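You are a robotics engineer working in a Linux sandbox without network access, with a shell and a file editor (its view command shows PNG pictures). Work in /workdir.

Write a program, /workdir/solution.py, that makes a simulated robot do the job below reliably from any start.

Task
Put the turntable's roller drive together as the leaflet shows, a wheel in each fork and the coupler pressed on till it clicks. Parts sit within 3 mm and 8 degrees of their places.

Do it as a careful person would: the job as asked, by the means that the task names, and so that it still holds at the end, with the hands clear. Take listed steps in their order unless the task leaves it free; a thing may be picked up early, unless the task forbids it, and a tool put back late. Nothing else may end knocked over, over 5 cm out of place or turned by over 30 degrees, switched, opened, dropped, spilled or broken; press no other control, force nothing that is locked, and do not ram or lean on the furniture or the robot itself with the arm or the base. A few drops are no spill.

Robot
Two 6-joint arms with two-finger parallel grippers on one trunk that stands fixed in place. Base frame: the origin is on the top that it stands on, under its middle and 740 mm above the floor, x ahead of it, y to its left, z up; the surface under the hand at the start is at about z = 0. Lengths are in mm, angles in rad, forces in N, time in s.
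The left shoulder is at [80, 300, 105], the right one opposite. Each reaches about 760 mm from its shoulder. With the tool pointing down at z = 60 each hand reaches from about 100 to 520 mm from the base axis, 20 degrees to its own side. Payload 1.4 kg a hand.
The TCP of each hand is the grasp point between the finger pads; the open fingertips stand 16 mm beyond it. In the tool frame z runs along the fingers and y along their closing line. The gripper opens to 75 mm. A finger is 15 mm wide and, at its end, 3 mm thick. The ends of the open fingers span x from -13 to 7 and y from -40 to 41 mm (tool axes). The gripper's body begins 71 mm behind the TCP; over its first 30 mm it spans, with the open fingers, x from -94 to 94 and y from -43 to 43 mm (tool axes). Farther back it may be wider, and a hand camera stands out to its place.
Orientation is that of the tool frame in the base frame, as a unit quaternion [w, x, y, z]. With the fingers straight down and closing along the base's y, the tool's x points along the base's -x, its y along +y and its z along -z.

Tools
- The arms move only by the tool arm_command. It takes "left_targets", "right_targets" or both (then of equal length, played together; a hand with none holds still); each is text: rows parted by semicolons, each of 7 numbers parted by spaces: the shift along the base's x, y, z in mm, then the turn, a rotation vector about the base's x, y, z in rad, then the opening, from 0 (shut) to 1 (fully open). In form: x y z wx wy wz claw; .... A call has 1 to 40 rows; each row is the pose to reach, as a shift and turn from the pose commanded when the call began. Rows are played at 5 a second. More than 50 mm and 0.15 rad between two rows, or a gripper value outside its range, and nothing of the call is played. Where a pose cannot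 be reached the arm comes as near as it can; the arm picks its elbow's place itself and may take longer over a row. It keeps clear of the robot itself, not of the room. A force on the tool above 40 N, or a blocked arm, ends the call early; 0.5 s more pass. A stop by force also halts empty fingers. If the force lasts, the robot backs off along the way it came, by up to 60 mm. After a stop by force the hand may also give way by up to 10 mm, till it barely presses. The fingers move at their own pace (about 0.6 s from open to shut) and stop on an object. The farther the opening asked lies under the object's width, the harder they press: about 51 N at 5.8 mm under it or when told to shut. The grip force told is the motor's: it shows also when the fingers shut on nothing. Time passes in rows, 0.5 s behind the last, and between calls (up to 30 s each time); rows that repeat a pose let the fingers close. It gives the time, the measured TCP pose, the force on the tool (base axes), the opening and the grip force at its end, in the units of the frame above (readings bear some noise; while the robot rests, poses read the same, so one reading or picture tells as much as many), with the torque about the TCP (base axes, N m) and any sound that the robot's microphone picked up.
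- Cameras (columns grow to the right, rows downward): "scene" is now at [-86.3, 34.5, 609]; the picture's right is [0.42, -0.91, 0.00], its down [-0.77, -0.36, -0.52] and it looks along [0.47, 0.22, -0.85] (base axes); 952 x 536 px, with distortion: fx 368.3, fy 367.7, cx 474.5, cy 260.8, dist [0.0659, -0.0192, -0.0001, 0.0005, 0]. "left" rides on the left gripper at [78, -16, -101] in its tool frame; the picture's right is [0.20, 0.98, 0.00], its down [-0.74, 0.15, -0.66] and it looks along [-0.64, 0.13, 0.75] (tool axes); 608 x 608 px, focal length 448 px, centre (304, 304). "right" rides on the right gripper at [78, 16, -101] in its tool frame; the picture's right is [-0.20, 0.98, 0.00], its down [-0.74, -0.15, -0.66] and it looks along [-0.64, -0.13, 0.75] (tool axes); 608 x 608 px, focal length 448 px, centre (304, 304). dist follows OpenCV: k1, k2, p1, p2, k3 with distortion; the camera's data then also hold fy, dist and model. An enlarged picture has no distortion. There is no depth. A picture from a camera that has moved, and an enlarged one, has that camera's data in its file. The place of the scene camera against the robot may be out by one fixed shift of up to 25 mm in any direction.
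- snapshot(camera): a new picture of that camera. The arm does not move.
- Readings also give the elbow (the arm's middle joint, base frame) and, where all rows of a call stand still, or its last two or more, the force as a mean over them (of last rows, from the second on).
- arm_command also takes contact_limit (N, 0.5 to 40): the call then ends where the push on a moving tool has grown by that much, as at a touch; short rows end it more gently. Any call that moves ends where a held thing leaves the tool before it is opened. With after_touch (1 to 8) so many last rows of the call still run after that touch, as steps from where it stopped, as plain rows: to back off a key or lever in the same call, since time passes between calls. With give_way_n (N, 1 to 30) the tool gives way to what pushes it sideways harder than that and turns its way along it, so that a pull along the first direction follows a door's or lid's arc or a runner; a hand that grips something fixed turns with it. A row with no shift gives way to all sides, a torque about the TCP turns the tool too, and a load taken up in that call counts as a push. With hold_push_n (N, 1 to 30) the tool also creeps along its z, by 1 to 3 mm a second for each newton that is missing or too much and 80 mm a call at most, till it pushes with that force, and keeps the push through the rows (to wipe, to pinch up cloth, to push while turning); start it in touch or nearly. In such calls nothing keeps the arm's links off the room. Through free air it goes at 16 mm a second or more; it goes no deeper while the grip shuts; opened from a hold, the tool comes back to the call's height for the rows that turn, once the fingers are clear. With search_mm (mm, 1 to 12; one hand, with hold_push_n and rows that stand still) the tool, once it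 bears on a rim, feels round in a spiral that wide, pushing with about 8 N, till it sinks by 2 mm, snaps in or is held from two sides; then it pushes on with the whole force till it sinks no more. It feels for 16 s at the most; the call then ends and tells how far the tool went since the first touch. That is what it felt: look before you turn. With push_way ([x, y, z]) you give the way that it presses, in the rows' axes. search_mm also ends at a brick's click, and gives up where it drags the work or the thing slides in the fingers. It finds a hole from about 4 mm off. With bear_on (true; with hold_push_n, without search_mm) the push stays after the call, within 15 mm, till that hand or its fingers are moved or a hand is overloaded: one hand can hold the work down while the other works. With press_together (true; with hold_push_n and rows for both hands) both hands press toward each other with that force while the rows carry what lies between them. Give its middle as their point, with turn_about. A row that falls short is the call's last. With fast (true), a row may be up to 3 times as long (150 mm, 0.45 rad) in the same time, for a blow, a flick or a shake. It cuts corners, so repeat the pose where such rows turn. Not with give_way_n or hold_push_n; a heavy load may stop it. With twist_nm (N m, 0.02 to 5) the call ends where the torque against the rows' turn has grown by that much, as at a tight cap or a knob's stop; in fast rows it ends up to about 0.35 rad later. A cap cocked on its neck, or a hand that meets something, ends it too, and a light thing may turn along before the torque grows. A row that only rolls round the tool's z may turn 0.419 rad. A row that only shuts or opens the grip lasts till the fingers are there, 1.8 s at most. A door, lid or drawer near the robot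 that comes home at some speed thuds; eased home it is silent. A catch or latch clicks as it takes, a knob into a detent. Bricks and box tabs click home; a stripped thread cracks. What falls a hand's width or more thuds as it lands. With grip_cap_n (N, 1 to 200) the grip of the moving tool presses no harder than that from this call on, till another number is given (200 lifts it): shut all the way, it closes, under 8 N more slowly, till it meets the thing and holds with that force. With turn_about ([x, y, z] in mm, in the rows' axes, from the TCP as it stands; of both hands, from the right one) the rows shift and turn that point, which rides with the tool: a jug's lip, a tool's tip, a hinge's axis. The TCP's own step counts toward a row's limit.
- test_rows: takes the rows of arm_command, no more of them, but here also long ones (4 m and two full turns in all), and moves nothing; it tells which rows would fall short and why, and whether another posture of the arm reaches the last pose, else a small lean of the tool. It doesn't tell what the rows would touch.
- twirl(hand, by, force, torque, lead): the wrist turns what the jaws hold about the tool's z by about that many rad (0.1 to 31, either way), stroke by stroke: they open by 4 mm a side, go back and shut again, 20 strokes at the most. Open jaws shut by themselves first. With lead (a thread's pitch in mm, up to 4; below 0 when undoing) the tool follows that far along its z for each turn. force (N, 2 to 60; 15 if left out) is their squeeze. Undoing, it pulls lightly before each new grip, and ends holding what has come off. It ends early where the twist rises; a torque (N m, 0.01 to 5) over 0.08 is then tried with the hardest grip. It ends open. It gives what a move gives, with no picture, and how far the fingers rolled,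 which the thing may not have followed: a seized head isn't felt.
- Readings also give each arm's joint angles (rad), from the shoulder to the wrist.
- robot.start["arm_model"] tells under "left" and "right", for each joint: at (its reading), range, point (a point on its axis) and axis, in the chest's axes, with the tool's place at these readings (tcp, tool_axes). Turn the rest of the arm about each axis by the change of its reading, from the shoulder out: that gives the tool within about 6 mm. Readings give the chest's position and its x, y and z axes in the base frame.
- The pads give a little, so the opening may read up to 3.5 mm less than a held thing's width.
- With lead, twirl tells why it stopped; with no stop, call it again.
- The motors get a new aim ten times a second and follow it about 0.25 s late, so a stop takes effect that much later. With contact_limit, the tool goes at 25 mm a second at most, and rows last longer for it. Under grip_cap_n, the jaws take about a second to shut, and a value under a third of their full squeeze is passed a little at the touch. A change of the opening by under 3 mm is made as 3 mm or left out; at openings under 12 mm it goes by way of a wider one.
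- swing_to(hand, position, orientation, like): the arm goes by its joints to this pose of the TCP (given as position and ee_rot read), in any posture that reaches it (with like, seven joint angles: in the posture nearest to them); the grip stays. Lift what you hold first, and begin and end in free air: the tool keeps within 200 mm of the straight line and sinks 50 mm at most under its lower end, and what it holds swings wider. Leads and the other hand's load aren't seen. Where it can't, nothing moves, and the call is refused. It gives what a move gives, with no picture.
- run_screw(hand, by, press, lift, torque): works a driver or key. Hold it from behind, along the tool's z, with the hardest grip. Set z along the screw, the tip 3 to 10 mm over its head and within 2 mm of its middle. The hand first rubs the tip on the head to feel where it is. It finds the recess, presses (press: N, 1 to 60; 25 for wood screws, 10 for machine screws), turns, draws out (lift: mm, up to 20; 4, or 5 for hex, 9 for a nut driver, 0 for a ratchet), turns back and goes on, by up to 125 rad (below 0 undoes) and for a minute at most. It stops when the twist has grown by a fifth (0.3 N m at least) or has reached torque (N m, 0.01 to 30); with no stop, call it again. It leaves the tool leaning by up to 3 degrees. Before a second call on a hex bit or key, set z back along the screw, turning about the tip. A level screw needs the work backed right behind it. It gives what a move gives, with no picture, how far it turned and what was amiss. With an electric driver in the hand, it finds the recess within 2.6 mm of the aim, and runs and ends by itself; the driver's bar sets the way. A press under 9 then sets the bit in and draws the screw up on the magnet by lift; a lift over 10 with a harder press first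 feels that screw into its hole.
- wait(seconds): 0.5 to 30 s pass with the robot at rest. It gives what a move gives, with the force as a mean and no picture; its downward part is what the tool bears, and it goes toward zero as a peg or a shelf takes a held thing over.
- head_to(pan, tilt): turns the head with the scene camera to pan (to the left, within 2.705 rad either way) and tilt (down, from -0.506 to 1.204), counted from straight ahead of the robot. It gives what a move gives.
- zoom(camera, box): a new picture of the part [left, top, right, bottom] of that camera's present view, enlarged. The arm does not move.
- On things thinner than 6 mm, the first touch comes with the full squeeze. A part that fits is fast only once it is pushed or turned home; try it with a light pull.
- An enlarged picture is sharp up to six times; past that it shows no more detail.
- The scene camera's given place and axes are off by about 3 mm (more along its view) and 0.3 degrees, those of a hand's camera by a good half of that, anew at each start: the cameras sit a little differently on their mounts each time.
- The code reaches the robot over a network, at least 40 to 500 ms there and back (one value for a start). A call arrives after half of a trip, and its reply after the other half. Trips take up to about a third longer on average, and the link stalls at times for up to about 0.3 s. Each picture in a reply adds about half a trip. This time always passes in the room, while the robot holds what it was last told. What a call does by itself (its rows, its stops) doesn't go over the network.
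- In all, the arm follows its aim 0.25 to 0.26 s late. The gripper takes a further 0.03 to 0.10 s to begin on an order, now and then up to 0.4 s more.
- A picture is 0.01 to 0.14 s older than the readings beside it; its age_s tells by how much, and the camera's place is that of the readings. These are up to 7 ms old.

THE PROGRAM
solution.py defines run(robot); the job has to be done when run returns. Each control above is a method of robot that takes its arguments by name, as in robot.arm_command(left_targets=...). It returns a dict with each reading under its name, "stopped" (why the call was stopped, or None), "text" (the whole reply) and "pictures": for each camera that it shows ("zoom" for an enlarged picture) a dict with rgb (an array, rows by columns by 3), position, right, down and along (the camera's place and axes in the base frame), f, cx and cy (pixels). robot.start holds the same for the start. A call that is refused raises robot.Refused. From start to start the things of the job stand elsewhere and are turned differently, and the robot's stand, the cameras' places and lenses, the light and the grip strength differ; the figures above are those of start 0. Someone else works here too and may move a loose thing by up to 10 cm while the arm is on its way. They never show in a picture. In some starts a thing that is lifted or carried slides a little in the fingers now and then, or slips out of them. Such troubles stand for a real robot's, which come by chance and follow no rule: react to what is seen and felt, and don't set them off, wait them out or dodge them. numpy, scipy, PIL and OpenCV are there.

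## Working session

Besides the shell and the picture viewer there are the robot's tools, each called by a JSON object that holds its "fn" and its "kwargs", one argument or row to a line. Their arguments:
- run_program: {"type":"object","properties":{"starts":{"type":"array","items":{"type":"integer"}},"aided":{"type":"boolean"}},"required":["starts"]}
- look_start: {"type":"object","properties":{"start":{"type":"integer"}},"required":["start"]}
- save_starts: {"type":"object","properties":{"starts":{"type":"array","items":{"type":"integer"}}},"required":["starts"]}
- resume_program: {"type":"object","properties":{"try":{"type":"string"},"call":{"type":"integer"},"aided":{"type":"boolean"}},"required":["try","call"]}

Start 0 reads:
time_s: 0.0
left_position: [396.8, 294.3, 114.5]
left_ee_rot: [-0.007, -0.001, 1.0, -0.007]
left_wrist_force: [0.0, 0.4, -0.1]
left_ft_torque: [-0.05, -0.02, -0.03]
left_grip_width: 75.1
left_gripper_force: 0.1
left_joint angles: [0.009, 0.438, 0.0, 1.333, 1.384, 1.557, 0.01]
left_elbow: [192.1, 299.0, 344.0]
right_position: [398.3, -295.0, 120.5]
right_ee_rot: [-0.01, 0.003, 1.0, 0.005]
right_wrist_force: [0.3, 0.7, 0.0]
right_ft_torque: [-0.02, -0.01, 0.02]
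right_grip_width: 75.1
right_gripper_force: 0.1
right_joint angles: [0.009, 0.456, 0.0, 1.286, 1.421, 1.56, 0.012]
right_elbow: [195.9, -299.0, 342.1]
chest position: [-0.1, -0.1, 104.9]
chest axes: [[1.0, 0.0, 0.0], [0.0, 1.0, 0.0], [0.0, 0.0, 1.0]]
head pan, tilt: [0.438, 1.021]
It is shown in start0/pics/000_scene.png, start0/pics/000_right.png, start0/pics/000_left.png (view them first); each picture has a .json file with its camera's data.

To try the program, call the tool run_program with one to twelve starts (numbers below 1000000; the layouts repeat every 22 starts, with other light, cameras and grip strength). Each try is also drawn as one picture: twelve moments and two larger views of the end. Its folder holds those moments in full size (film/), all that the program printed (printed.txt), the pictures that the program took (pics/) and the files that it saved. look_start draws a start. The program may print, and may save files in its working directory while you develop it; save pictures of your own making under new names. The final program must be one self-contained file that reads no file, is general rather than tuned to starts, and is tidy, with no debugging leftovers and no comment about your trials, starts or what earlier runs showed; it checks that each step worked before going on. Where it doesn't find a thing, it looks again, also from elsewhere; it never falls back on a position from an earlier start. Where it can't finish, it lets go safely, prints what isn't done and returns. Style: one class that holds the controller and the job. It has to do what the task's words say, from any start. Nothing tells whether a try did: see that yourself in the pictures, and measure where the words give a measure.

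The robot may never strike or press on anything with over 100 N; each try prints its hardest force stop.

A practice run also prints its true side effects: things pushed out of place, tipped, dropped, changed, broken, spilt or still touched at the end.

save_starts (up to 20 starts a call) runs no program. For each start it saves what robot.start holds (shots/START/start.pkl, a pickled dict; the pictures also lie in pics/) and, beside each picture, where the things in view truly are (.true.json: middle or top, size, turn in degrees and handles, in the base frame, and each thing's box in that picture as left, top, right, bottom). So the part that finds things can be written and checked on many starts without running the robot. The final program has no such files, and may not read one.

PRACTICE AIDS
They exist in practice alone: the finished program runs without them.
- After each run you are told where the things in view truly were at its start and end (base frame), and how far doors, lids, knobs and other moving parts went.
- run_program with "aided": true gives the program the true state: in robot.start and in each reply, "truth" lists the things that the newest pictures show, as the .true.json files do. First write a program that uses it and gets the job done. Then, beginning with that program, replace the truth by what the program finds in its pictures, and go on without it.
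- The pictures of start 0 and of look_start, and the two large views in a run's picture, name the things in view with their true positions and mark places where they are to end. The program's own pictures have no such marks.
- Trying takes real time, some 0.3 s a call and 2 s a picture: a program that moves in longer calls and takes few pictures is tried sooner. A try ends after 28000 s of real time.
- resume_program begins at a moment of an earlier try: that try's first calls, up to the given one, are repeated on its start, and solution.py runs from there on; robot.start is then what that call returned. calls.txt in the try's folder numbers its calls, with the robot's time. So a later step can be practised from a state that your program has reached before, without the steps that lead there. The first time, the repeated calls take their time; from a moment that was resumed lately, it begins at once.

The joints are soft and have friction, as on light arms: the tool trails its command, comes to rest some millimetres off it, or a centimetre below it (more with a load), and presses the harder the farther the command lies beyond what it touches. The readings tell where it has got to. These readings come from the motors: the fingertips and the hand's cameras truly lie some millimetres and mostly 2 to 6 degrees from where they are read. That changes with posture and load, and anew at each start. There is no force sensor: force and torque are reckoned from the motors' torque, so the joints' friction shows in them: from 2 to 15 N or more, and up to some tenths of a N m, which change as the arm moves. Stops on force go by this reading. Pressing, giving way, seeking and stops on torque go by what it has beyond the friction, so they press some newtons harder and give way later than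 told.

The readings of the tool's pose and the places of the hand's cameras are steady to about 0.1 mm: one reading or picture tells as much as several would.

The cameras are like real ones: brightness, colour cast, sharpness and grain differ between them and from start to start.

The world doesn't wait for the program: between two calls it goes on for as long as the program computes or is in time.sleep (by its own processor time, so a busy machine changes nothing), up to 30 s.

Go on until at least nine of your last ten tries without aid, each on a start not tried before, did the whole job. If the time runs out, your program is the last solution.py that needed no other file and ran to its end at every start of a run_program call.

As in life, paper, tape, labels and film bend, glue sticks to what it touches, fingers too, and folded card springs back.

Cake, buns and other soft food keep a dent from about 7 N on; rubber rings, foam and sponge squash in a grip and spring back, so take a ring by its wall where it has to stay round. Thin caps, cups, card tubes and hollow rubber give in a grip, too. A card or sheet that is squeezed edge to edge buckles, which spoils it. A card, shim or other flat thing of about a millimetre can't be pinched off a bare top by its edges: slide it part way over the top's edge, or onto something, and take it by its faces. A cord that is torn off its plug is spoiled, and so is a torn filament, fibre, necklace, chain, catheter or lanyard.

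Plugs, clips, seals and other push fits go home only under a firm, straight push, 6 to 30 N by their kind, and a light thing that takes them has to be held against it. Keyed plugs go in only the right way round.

```bash
cd /workdir; ls -laR . | head -50; cat start0/pics/*.json; nproc; free -g; python3 -V; pip list 2>/dev/null
```

```text
.:
total 16
drwxr-xr-x  4 agent agent 4096 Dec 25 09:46 .
drwxr-xr-x 22 root  root  4096 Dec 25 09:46 ..
drwxr-xr-x  2 agent agent 4096 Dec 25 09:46 pics
drwxr-xr-x  3 agent agent 4096 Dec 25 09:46 start0

./pics:
total 8
drwxr-xr-x 2 agent agent 4096 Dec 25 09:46 .
drwxr-xr-x 4 agent agent 4096 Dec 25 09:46 ..

./start0:
total 12
drwxr-xr-x 3 agent agent 4096 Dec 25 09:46 .
drwxr-xr-x 4 agent agent 4096 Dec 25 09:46 ..
drwxr-xr-x 2 agent agent 4096 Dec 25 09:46 pics

./start0/pics:
total 1692
drwxr-xr-x 2 agent agent   4096 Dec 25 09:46 .
drwxr-xr-x 3 agent agent   4096 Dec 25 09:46 ..
-rw-r--r-- 1 agent agent    195 Jan  1  1970 000_left.json
-rw-r--r-- 1 agent agent 532183 Jan  1  1970 000_left.png
-rw-r--r-- 1 agent agent    196 Jan  1  1970 000_right.json
-rw-r--r-- 1 agent agent 421495 Jan  1  1970 000_right.png
-rw-r--r-- 1 agent agent    273 Jan  1  1970 000_scene.json
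-rw-r--r-- 1 agent agent 755394 Jan  1  1970 000_scene.png
{"position": [320.6, 279.2, 216.7], "right": [-0.2056, 0.9786, -0.0103], "down": [0.7479, 0.1638, 0.6433], "along": [0.6312, 0.1246, -0.7656], "f": 447.8, "cx": 304.0, "cy": 304.0, "age_s": 0.03}{"position": [322.7, -280.1, 222.8], "right": [0.2075, 0.9782, 0.0052], "down": [0.7522, -0.163, 0.6384], "along": [0.6254, -0.1286, -0.7696], "f": 447.8, "cx": 304.0, "cy": 304.0, "age_s": 0.024}{"position": [-86.3, 34.5, 609.0], "right": [0.4235, -0.9059, 0.0], "down": [-0.7724, -0.3611, -0.5225], "along": [0.4733, 0.2213, -0.8526], "f": 368.3, "cx": 474.5, "cy": 260.8, "fy": 367.7, "dist": [0.0659, -0.0192, -0.0001, 0.0005, 0], "model": "radial", "age_s": 0.022}2
               total        used        free      shared  buff/cache   available
Mem:               3           0           3           0           0           3
Swap:              0           0           0
Python 3.13.15
```

View /workdir/start0/pics/000_scene.png

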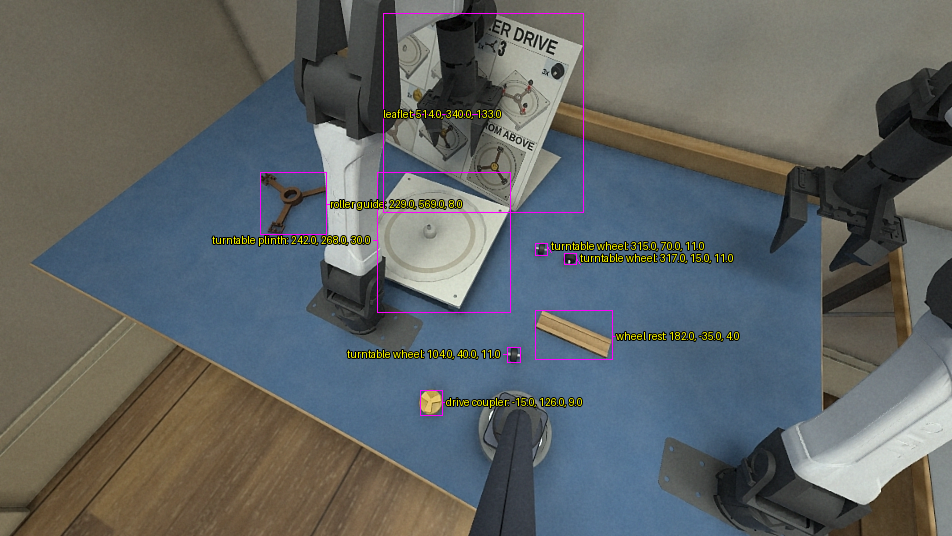

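View /workdir/start0/pics/000_right.png

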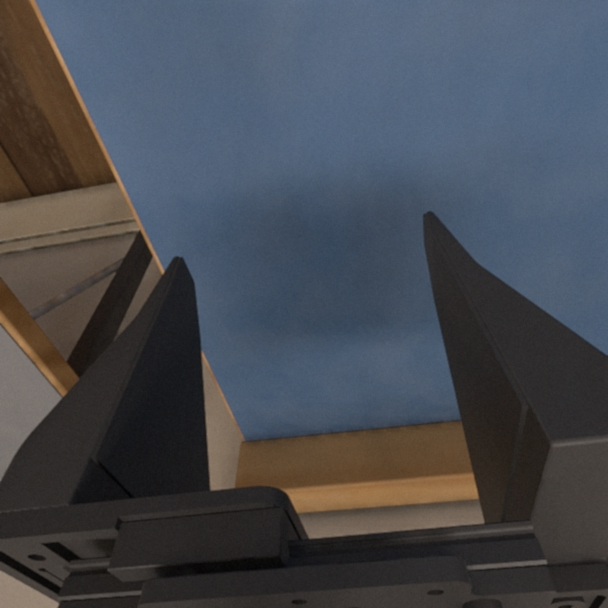

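View /workdir/start0/pics/000_left.png

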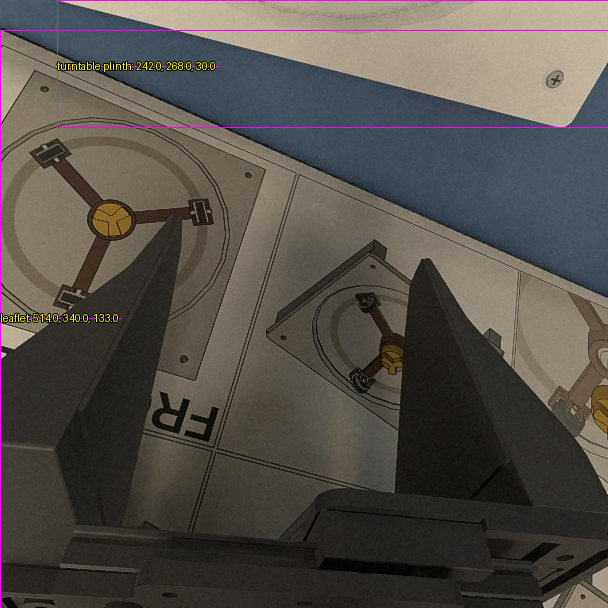

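{"fn": "save_starts", "kwargs": {
  "starts": [0,1,2,3,4,5,6,7,8,9,10,11,12,13,14,15,16,17,18,19]
}}

```text
shots/0: start.pkl, pics/000_scene.true.json, pics/000_right.true.json, pics/000_left.true.json
shots/1: start.pkl, pics/000_scene.true.json, pics/000_right.true.json, pics/000_left.true.json
shots/2: start.pkl, pics/000_scene.true.json, pics/000_right.true.json, pics/000_left.true.json
shots/3: start.pkl, pics/000_scene.true.json, pics/000_right.true.json, pics/000_left.true.json
shots/4: start.pkl, pics/000_scene.true.json, pics/000_right.true.json, pics/000_left.true.json
shots/5: start.pkl, pics/000_scene.true.json, pics/000_right.true.json, pics/000_left.true.json
shots/6: start.pkl, pics/000_scene.true.json, pics/000_right.true.json, pics/000_left.true.json
shots/7: start.pkl, pics/000_scene.true.json, pics/000_right.true.json, pics/000_left.true.json
shots/8: start.pkl, pics/000_scene.true.json, pics/000_right.true.json, pics/000_left.true.json
shots/9: start.pkl, pics/000_scene.true.json, pics/000_right.true.json, pics/000_left.true.json
shots/10: start.pkl, pics/000_scene.true.json, pics/000_right.true.json, pics/000_left.true.json
shots/11: start.pkl, pics/000_scene.true.json, pics/000_right.true.json, pics/000_left.true.json
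shots/12: start.pkl, pics/000_scene.true.json, pics/000_right.true.json, pics/000_left.true.json
shots/13: start.pkl, pics/000_scene.true.json, pics/000_right.true.json, pics/000_left.true.json
shots/14: start.pkl, pics/000_scene.true.json, pics/000_right.true.json, pics/000_left.true.json
shots/15: start.pkl, pics/000_scene.true.json, pics/000_right.true.json, pics/000_left.true.json
shots/16: start.pkl, pics/000_scene.true.json, pics/000_right.true.json, pics/000_left.true.json
shots/17: start.pkl, pics/000_scene.true.json, pics/000_right.true.json, pics/000_left.true.json
shots/18: start.pkl, pics/000_scene.true.json, pics/000_right.true.json, pics/000_left.true.json
shots/19: start.pkl, pics/000_scene.true.json, pics/000_right.true.json, pics/000_left.true.json
```

{"fn": "look_start", "kwargs": {
  "start": 1
}}

```text
time_s: 0.0
left_position: [189.4, 630.8, 113.0]
left_ee_rot: [-0.001, -0.002, 1.0, 0.008]
left_wrist_force: [-0.1, 0.0, -0.2]
left_ft_torque: [0.02, 0.03, -0.01]
left_grip_width: 75.0
left_gripper_force: 0.1
left_joint angles: [-1.084, 0.382, 0.0, 1.417, 1.33, 1.58, -1.079]
left_elbow: [115.1, 404.8, 350.0]
right_position: [399.6, -294.8, 120.9]
right_ee_rot: [-0.008, 0.001, 1.0, 0.006]
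right_wrist_force: [0.0, 0.3, 0.1]
right_ft_torque: [-0.05, -0.04, 0.02]
right_grip_width: 75.0
right_gripper_force: 0.0
right_joint angles: [0.009, 0.454, 0.0, 1.286, 1.419, 1.559, 0.01]
right_elbow: [196.1, -299.0, 341.9]
chest position: [-0.1, 0.0, 105.1]
chest axes: [[1.0, 0.0, 0.0], [0.0, 1.0, 0.0], [0.0, 0.0, 1.0]]
head pan, tilt: [0.634, 0.923]
pictures: runs/002_start1/pics/000_scene.png, runs/002_start1/pics/000_right.png, runs/002_start1/pics/000_left.png
```

```bash
cd /workdir; ls -R shots/0; cat shots/0/pics/*.true.json; python3 -c "
import pickle
d=pickle.load(open('shots/0/start.pkl','rb'))
for k,v in d.items():
    if k=='pictures':
        for c,p in v.items(): print(c,{a:(b.shape if a=='rgb' else b) for a,b in p.items()})
    else: print(k,repr(v))
"; python3 -c "import cv2,scipy,numpy;print(cv2.__version__,scipy.__version__,numpy.__version__)"; python3 -c "import matplotlib"; which gcc g++; python3 -c "import mujoco"
```

```text
shots/0:
pics
start.pkl

shots/0/pics:
000_left.json
000_left.png
000_left.true.json
000_right.json
000_right.png
000_right.true.json
000_scene.json
000_scene.png
000_scene.true.json
{"time_s": 0.0, "things": [{"name": "turntable plinth", "centre": [242.0, 268.0, 30.0], "size": [230.0, 230.0, 60.0], "yaw": 91.0, "tilt": 0, "foot_top_z": [0.0, 60.0], "box": [57, 0, 608, 127]}, {"name": "roller guide", "centre": [229.0, 569.0, 8.0], "size": [169.0, 146.0, 16.0], "yaw": -133.0, "tilt": 0, "foot_top_z": [0.0, 16.0]}, {"name": "turntable wheel", "centre": [317.0, 15.0, 11.0], "size": [21.0, 22.0, 22.0], "yaw": -171.0, "tilt": 0, "foot_top_z": [0.0, 22.0]}, {"name": "turntable wheel", "centre": [315.0, 70.0, 11.0], "size": [21.0, 22.0, 22.0], "yaw": 103.0, "tilt": 0, "foot_top_z": [0.0, 22.0]}, {"name": "turntable wheel", "centre":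 [104.0, 40.0, 11.0], "size": [21.0, 22.0, 22.0], "yaw": -72.0, "tilt": 0, "foot_top_z": [0.0, 22.0]}, {"name": "drive coupler", "centre": [-15.0, 126.0, 9.0], "size": [34.0, 34.0, 18.0], "yaw": 73.0, "tilt": 0, "foot_top_z": [0.0, 18.0]}, {"name": "leaflet", "centre": [514.0, 340.0, 133.0], "size": [420.0, 193.0, 265.0], "yaw": -100.0, "tilt": 0, "foot_top_z": [0.0, 265.0], "box": [0, 30, 608, 608]}, {"name": "wheel rest", "centre": [182.0, -35.0, 4.0], "size": [120.0, 32.0, 8.0], "yaw": -90.0, "tilt": 0, "foot_top_z": [0.0, 8.0]}]}{"time_s": 0.0, "things": [{"name": "turntable plinth", "centre": [242.0, 268.0, 30.0], "size": [230.0, 230.0, 60.0], "yaw": 91.0, "tilt": 0, "foot_top_z": [0.0, 60.0]}, {"name": "roller guide", "centre": [229.0, 569.0, 8.0], "size": [169.0, 146.0, 16.0], "yaw": -133.0, "tilt": 0, "foot_top_z": [0.0, 16.0]}, {"name": "turntable wheel", "centre": [317.0, 15.0, 11.0], "size": [21.0, 22.0, 22.0], "yaw": -171.0, "tilt": 0, "foot_top_z": [0.0, 22.0]}, {"name": "turntable wheel", "centre": [315.0, 70.0, 11.0], "size": [21.0, 22.0, 22.0], "yaw": 103.0, "tilt": 0, "foot_top_z": [0.0, 22.0]}, {"name": "turntable wheel", "centre": [104.0, 40.0, 11.0], "size": [21.0, 22.0, 22.0], "yaw": -72.0, "tilt": 0, "foot_top_z": [0.0, 22.0]}, {"name": "drive coupler", "centre": [-15.0, 126.0, 9.0], "size": [34.0, 34.0, 18.0], "yaw": 73.0, "tilt": 0, "foot_top_z": [0.0, 18.0]}, {"name": "leaflet", "centre": [514.0, 340.0, 133.0], "size": [420.0, 193.0, 265.0], "yaw": -100.0, "tilt": 0, "foot_top_z": [0.0, 265.0]}, {"name": "wheel rest", "centre": [182.0, -35.0, 4.0], "size": [120.0, 32.0, 8.0], "yaw": -90.0, "tilt": 0, "foot_top_z": [0.0, 8.0]}]}{"time_s": 0.0, "things": [{"name": "turntable plinth", "centre": [242.0, 268.0, 30.0], "size": [230.0, 230.0, 60.0], "yaw":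 91.0, "tilt": 0, "foot_top_z": [0.0, 60.0], "box": [377, 172, 510, 312]}, {"name": "roller guide", "centre": [229.0, 569.0, 8.0], "size": [169.0, 146.0, 16.0], "yaw": -133.0, "tilt": 0, "foot_top_z": [0.0, 16.0], "box": [260, 172, 326, 234]}, {"name": "turntable wheel", "centre": [317.0, 15.0, 11.0], "size": [21.0, 22.0, 22.0], "yaw": -171.0, "tilt": 0, "foot_top_z": [0.0, 22.0], "box": [564, 253, 576, 264]}, {"name": "turntable wheel", "centre": [315.0, 70.0, 11.0], "size": [21.0, 22.0, 22.0], "yaw": 103.0, "tilt": 0, "foot_top_z": [0.0, 22.0], "box": [535, 243, 547, 255]}, {"name": "turntable wheel", "centre": [104.0, 40.0, 11.0], "size": [21.0, 22.0, 22.0], "yaw": -72.0, "tilt": 0, "foot_top_z": [0.0, 22.0], "box": [507, 347, 520, 362]}, {"name": "drive coupler", "centre": [-15.0, 126.0, 9.0], "size": [34.0, 34.0, 18.0], "yaw": 73.0, "tilt": 0, "foot_top_z": [0.0, 18.0], "box": [420, 390, 442, 415]}, {"name": "leaflet", "centre": [514.0, 340.0, 133.0], "size": [420.0, 193.0, 265.0], "yaw": -100.0, "tilt": 0, "foot_top_z": [0.0, 265.0], "box": [383, 13, 583, 212]}, {"name": "wheel rest", "centre": [182.0, -35.0, 4.0], "size": [120.0, 32.0, 8.0], "yaw": -90.0, "tilt": 0, "foot_top_z": [0.0, 8.0], "box": [535, 310, 612, 359]}]}stopped None
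text 'time_s: 0.0\nleft_position: [396.8, 294.3, 114.5]\nleft_ee_rot: [-0.007, -0.001, 1.0, -0.007]\nleft_wrist_force: [0.0, 0.4, -0.1]\nleft_ft_torque: [-0.05, -0.02, -0.03]\nleft_grip_width: 75.1\nleft_gripper_force: 0.1\nleft_joint angles: [0.009, 0.438, 0.0, 1.333, 1.384, 1.557, 0.01]\nleft_elbow: [192.1, 299.0, 344.0]\nright_position: [398.3, -295.0, 120.5]\nright_ee_rot: [-0.01, 0.003, 1.0, 0.005]\nright_wrist_force: [0.3, 0.7, 0.0]\nright_ft_torque: [-0.02, -0.01, 0.02]\nright_grip_width: 75.1\nright_gripper_force: 0.1\nright_joint angles: [0.009, 0.456, 0.0, 1.286, 1.421, 1.56, 0.012]\nright_elbow: [195.9, -299.0, 342.1]\nchest position: [-0.1, -0.1, 104.9]\nchest axes: [[1.0, 0.0, 0.0], [0.0, 1.0, 0.0], [0.0, 0.0, 1.0]]\nhead pan, tilt: [0.438, 1.021]'
time_s 0.0
left_position [396.8, 294.3, 114.5]
left_ee_rot [-0.007, -0.001, 1.0, -0.007]
left_wrist_force [0.0, 0.4, -0.1]
left_ft_torque [-0.05, -0.02, -0.03]
left_grip_width 75.1
left_gripper_force 0.1
left_joint angles [0.009, 0.438, 0.0, 1.333, 1.384, 1.557, 0.01]
left_elbow [192.1, 299.0, 344.0]
right_position [398.3, -295.0, 120.5]
right_ee_rot [-0.01, 0.003, 1.0, 0.005]
right_wrist_force [0.3, 0.7, 0.0]
right_ft_torque [-0.02, -0.01, 0.02]
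right_grip_width 75.1
right_gripper_force 0.1
right_joint angles [0.009, 0.456, 0.0, 1.286, 1.421, 1.56, 0.012]
right_elbow [195.9, -299.0, 342.1]
chest position [-0.1, -0.1, 104.9]
chest axes [[1.0, 0.0, 0.0], [0.0, 1.0, 0.0], [0.0, 0.0, 1.0]]
head pan, tilt [0.438, 1.021]
scene {'position': array([-86.3,  34.5, 609. ]), 'right': array([ 0.4235, -0.9059,  0.    ]), 'down': array([-0.7724, -0.3611, -0.5225]), 'along': array([ 0.4733,  0.2213, -0.8526]), 'f': 368.3, 'cx': 474.5, 'cy': 260.8, 'fy': 367.7, 'dist': array([ 0.0659, -0.0192, -0.0001,  0.0005,  0.    ]), 'model': 'radial', 'age_s': 0.022, 'rgb': (536, 952, 3)}
right {'position': array([ 322.7, -280.1,  222.8]), 'right': array([0.2075, 0.9782, 0.0052]), 'down': array([ 0.7522, -0.163 ,  0.6384]), 'along': array([ 0.6254, -0.1286, -0.7696]), 'f': 447.8, 'cx': 304.0, 'cy': 304.0, 'age_s': 0.024, 'rgb': (608, 608, 3)}
left {'position': array([320.6, 279.2, 216.7]), 'right': array([-0.2056,  0.9786, -0.0103]), 'down': array([0.7479, 0.1638, 0.6433]), 'along': array([ 0.6312,  0.1246, -0.7656]), 'f': 447.8, 'cx': 304.0, 'cy': 304.0, 'age_s': 0.03, 'rgb': (608, 608, 3)}
arm_model {'left': {'at': [0.00855, 0.43773, 0.0, 1.33378, 1.38405, 1.55718, 0.01082], 'range': [[-2.58309, 3.01942], [-1.53589, 2.05949], [0.0, 0.0], [0.03491, 3.05433], [-1.53589, 1.53589], [0.03491, 3.10669], [-2.05949, 2.05949]], 'point': [[60.0, 300.0, -40.9], [80.0, 299.8, 0.0], [80.0, 299.8, 0.0], [191.9, 298.8, 239.1], [443.9, 296.7, 249.1], [482.4, 296.4, 174.6], [442.4, 296.2, 139.8]], 'axis': [[0.0, 0.0, -1.0], [0.0086, 1.0, 0.0], [0.0, 0.0, 0.0], [0.0086, 1.0, 0.0], [0.0086, 1.0, 0.0], [0.9999, -0.0086, -0.0139], [0.014, 0.0134, 0.9998]], 'slides': [False, False, False, False, False, False, False], 'tcp': [396.6, 294.4, 9.5], 'tool_axes': [[-0.9999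, -0.0022, 0.014], [-0.0024, 0.9999, -0.0134], [-0.014, -0.0134, -0.9998]]}, 'right': {'at': [0.00803, 0.45483, 0.0, 1.28683, 1.42087, 1.5605, 0.01309], 'range': [[-2.58309, 3.01942], [-1.53589, 2.05949], [0.0, 0.0], [0.03491, 3.05433], [-1.53589, 1.53589], [0.03491, 3.10669], [-2.05949, 2.05949]], 'point': [[60.0, -300.0, -40.9], [80.0, -299.8, 0.0], [80.0, -299.8, 0.0], [196.0, -298.9, 237.2], [447.6, -296.9, 254.7], [485.5, -296.6, 179.9], [445.3, -296.5, 145.4]], 'axis': [[0.0, 0.0, 1.0], [-0.008, 1.0, 0.0], [0.0, 0.0, 0.0], [-0.008, 1.0, 0.0], [-0.008, 1.0, 0.0], [-0.9998, -0.008, 0.021], [-0.021, 0.0101, -0.9997]], 'slides': [False, False, False, False, False, False, False], 'tcp': [398.5, -295.0, 15.4], 'tool_axes': [[-0.9998, 0.005, 0.0211], [0.0052, 0.9999, 0.01], [-0.021, 0.0101, -0.9997]]}}
4.12.0 1.16.1 2.3.5Traceback (most recent call last):
  File "<string>", line 1, in <module>
    import matplotlib
ModuleNotFoundError: No module named 'matplotlib'
which: no gcc in (/usr/local/sbin:/usr/local/bin:/usr/sbin:/usr/bin:/sbin:/bin)
which: no g++ in (/usr/local/sbin:/usr/local/bin:/usr/sbin:/usr/bin:/sbin:/bin)
```

View /workdir/runs/002_start1/pics/000_scene.png

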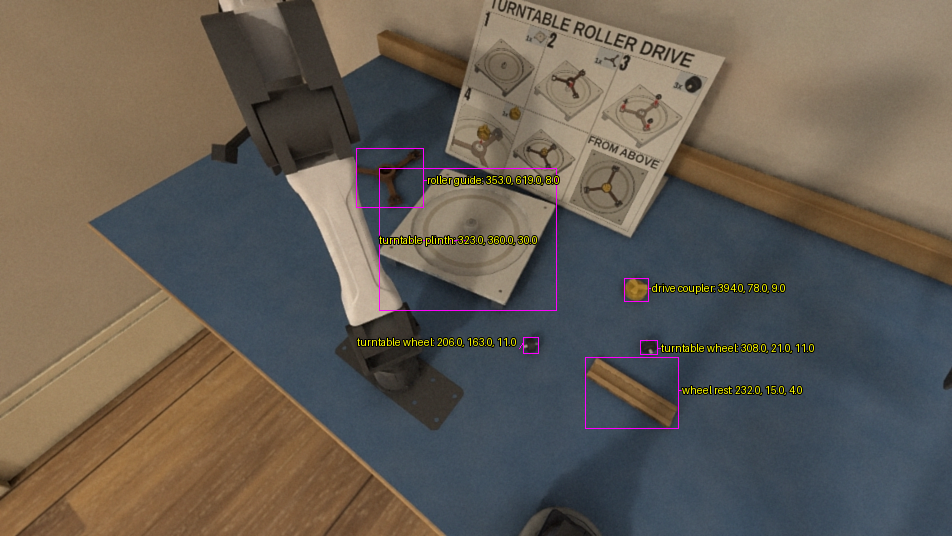

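{"fn": "save_starts", "kwargs": {
  "starts": [20,21,22,23]
}}

```text
shots/20: start.pkl, pics/000_scene.true.json, pics/000_right.true.json, pics/000_left.true.json
shots/21: start.pkl, pics/000_scene.true.json, pics/000_right.true.json, pics/000_left.true.json
shots/22: start.pkl, pics/000_scene.true.json, pics/000_right.true.json, pics/000_left.true.json
shots/23: start.pkl, pics/000_scene.true.json, pics/000_right.true.json, pics/000_left.true.json
```

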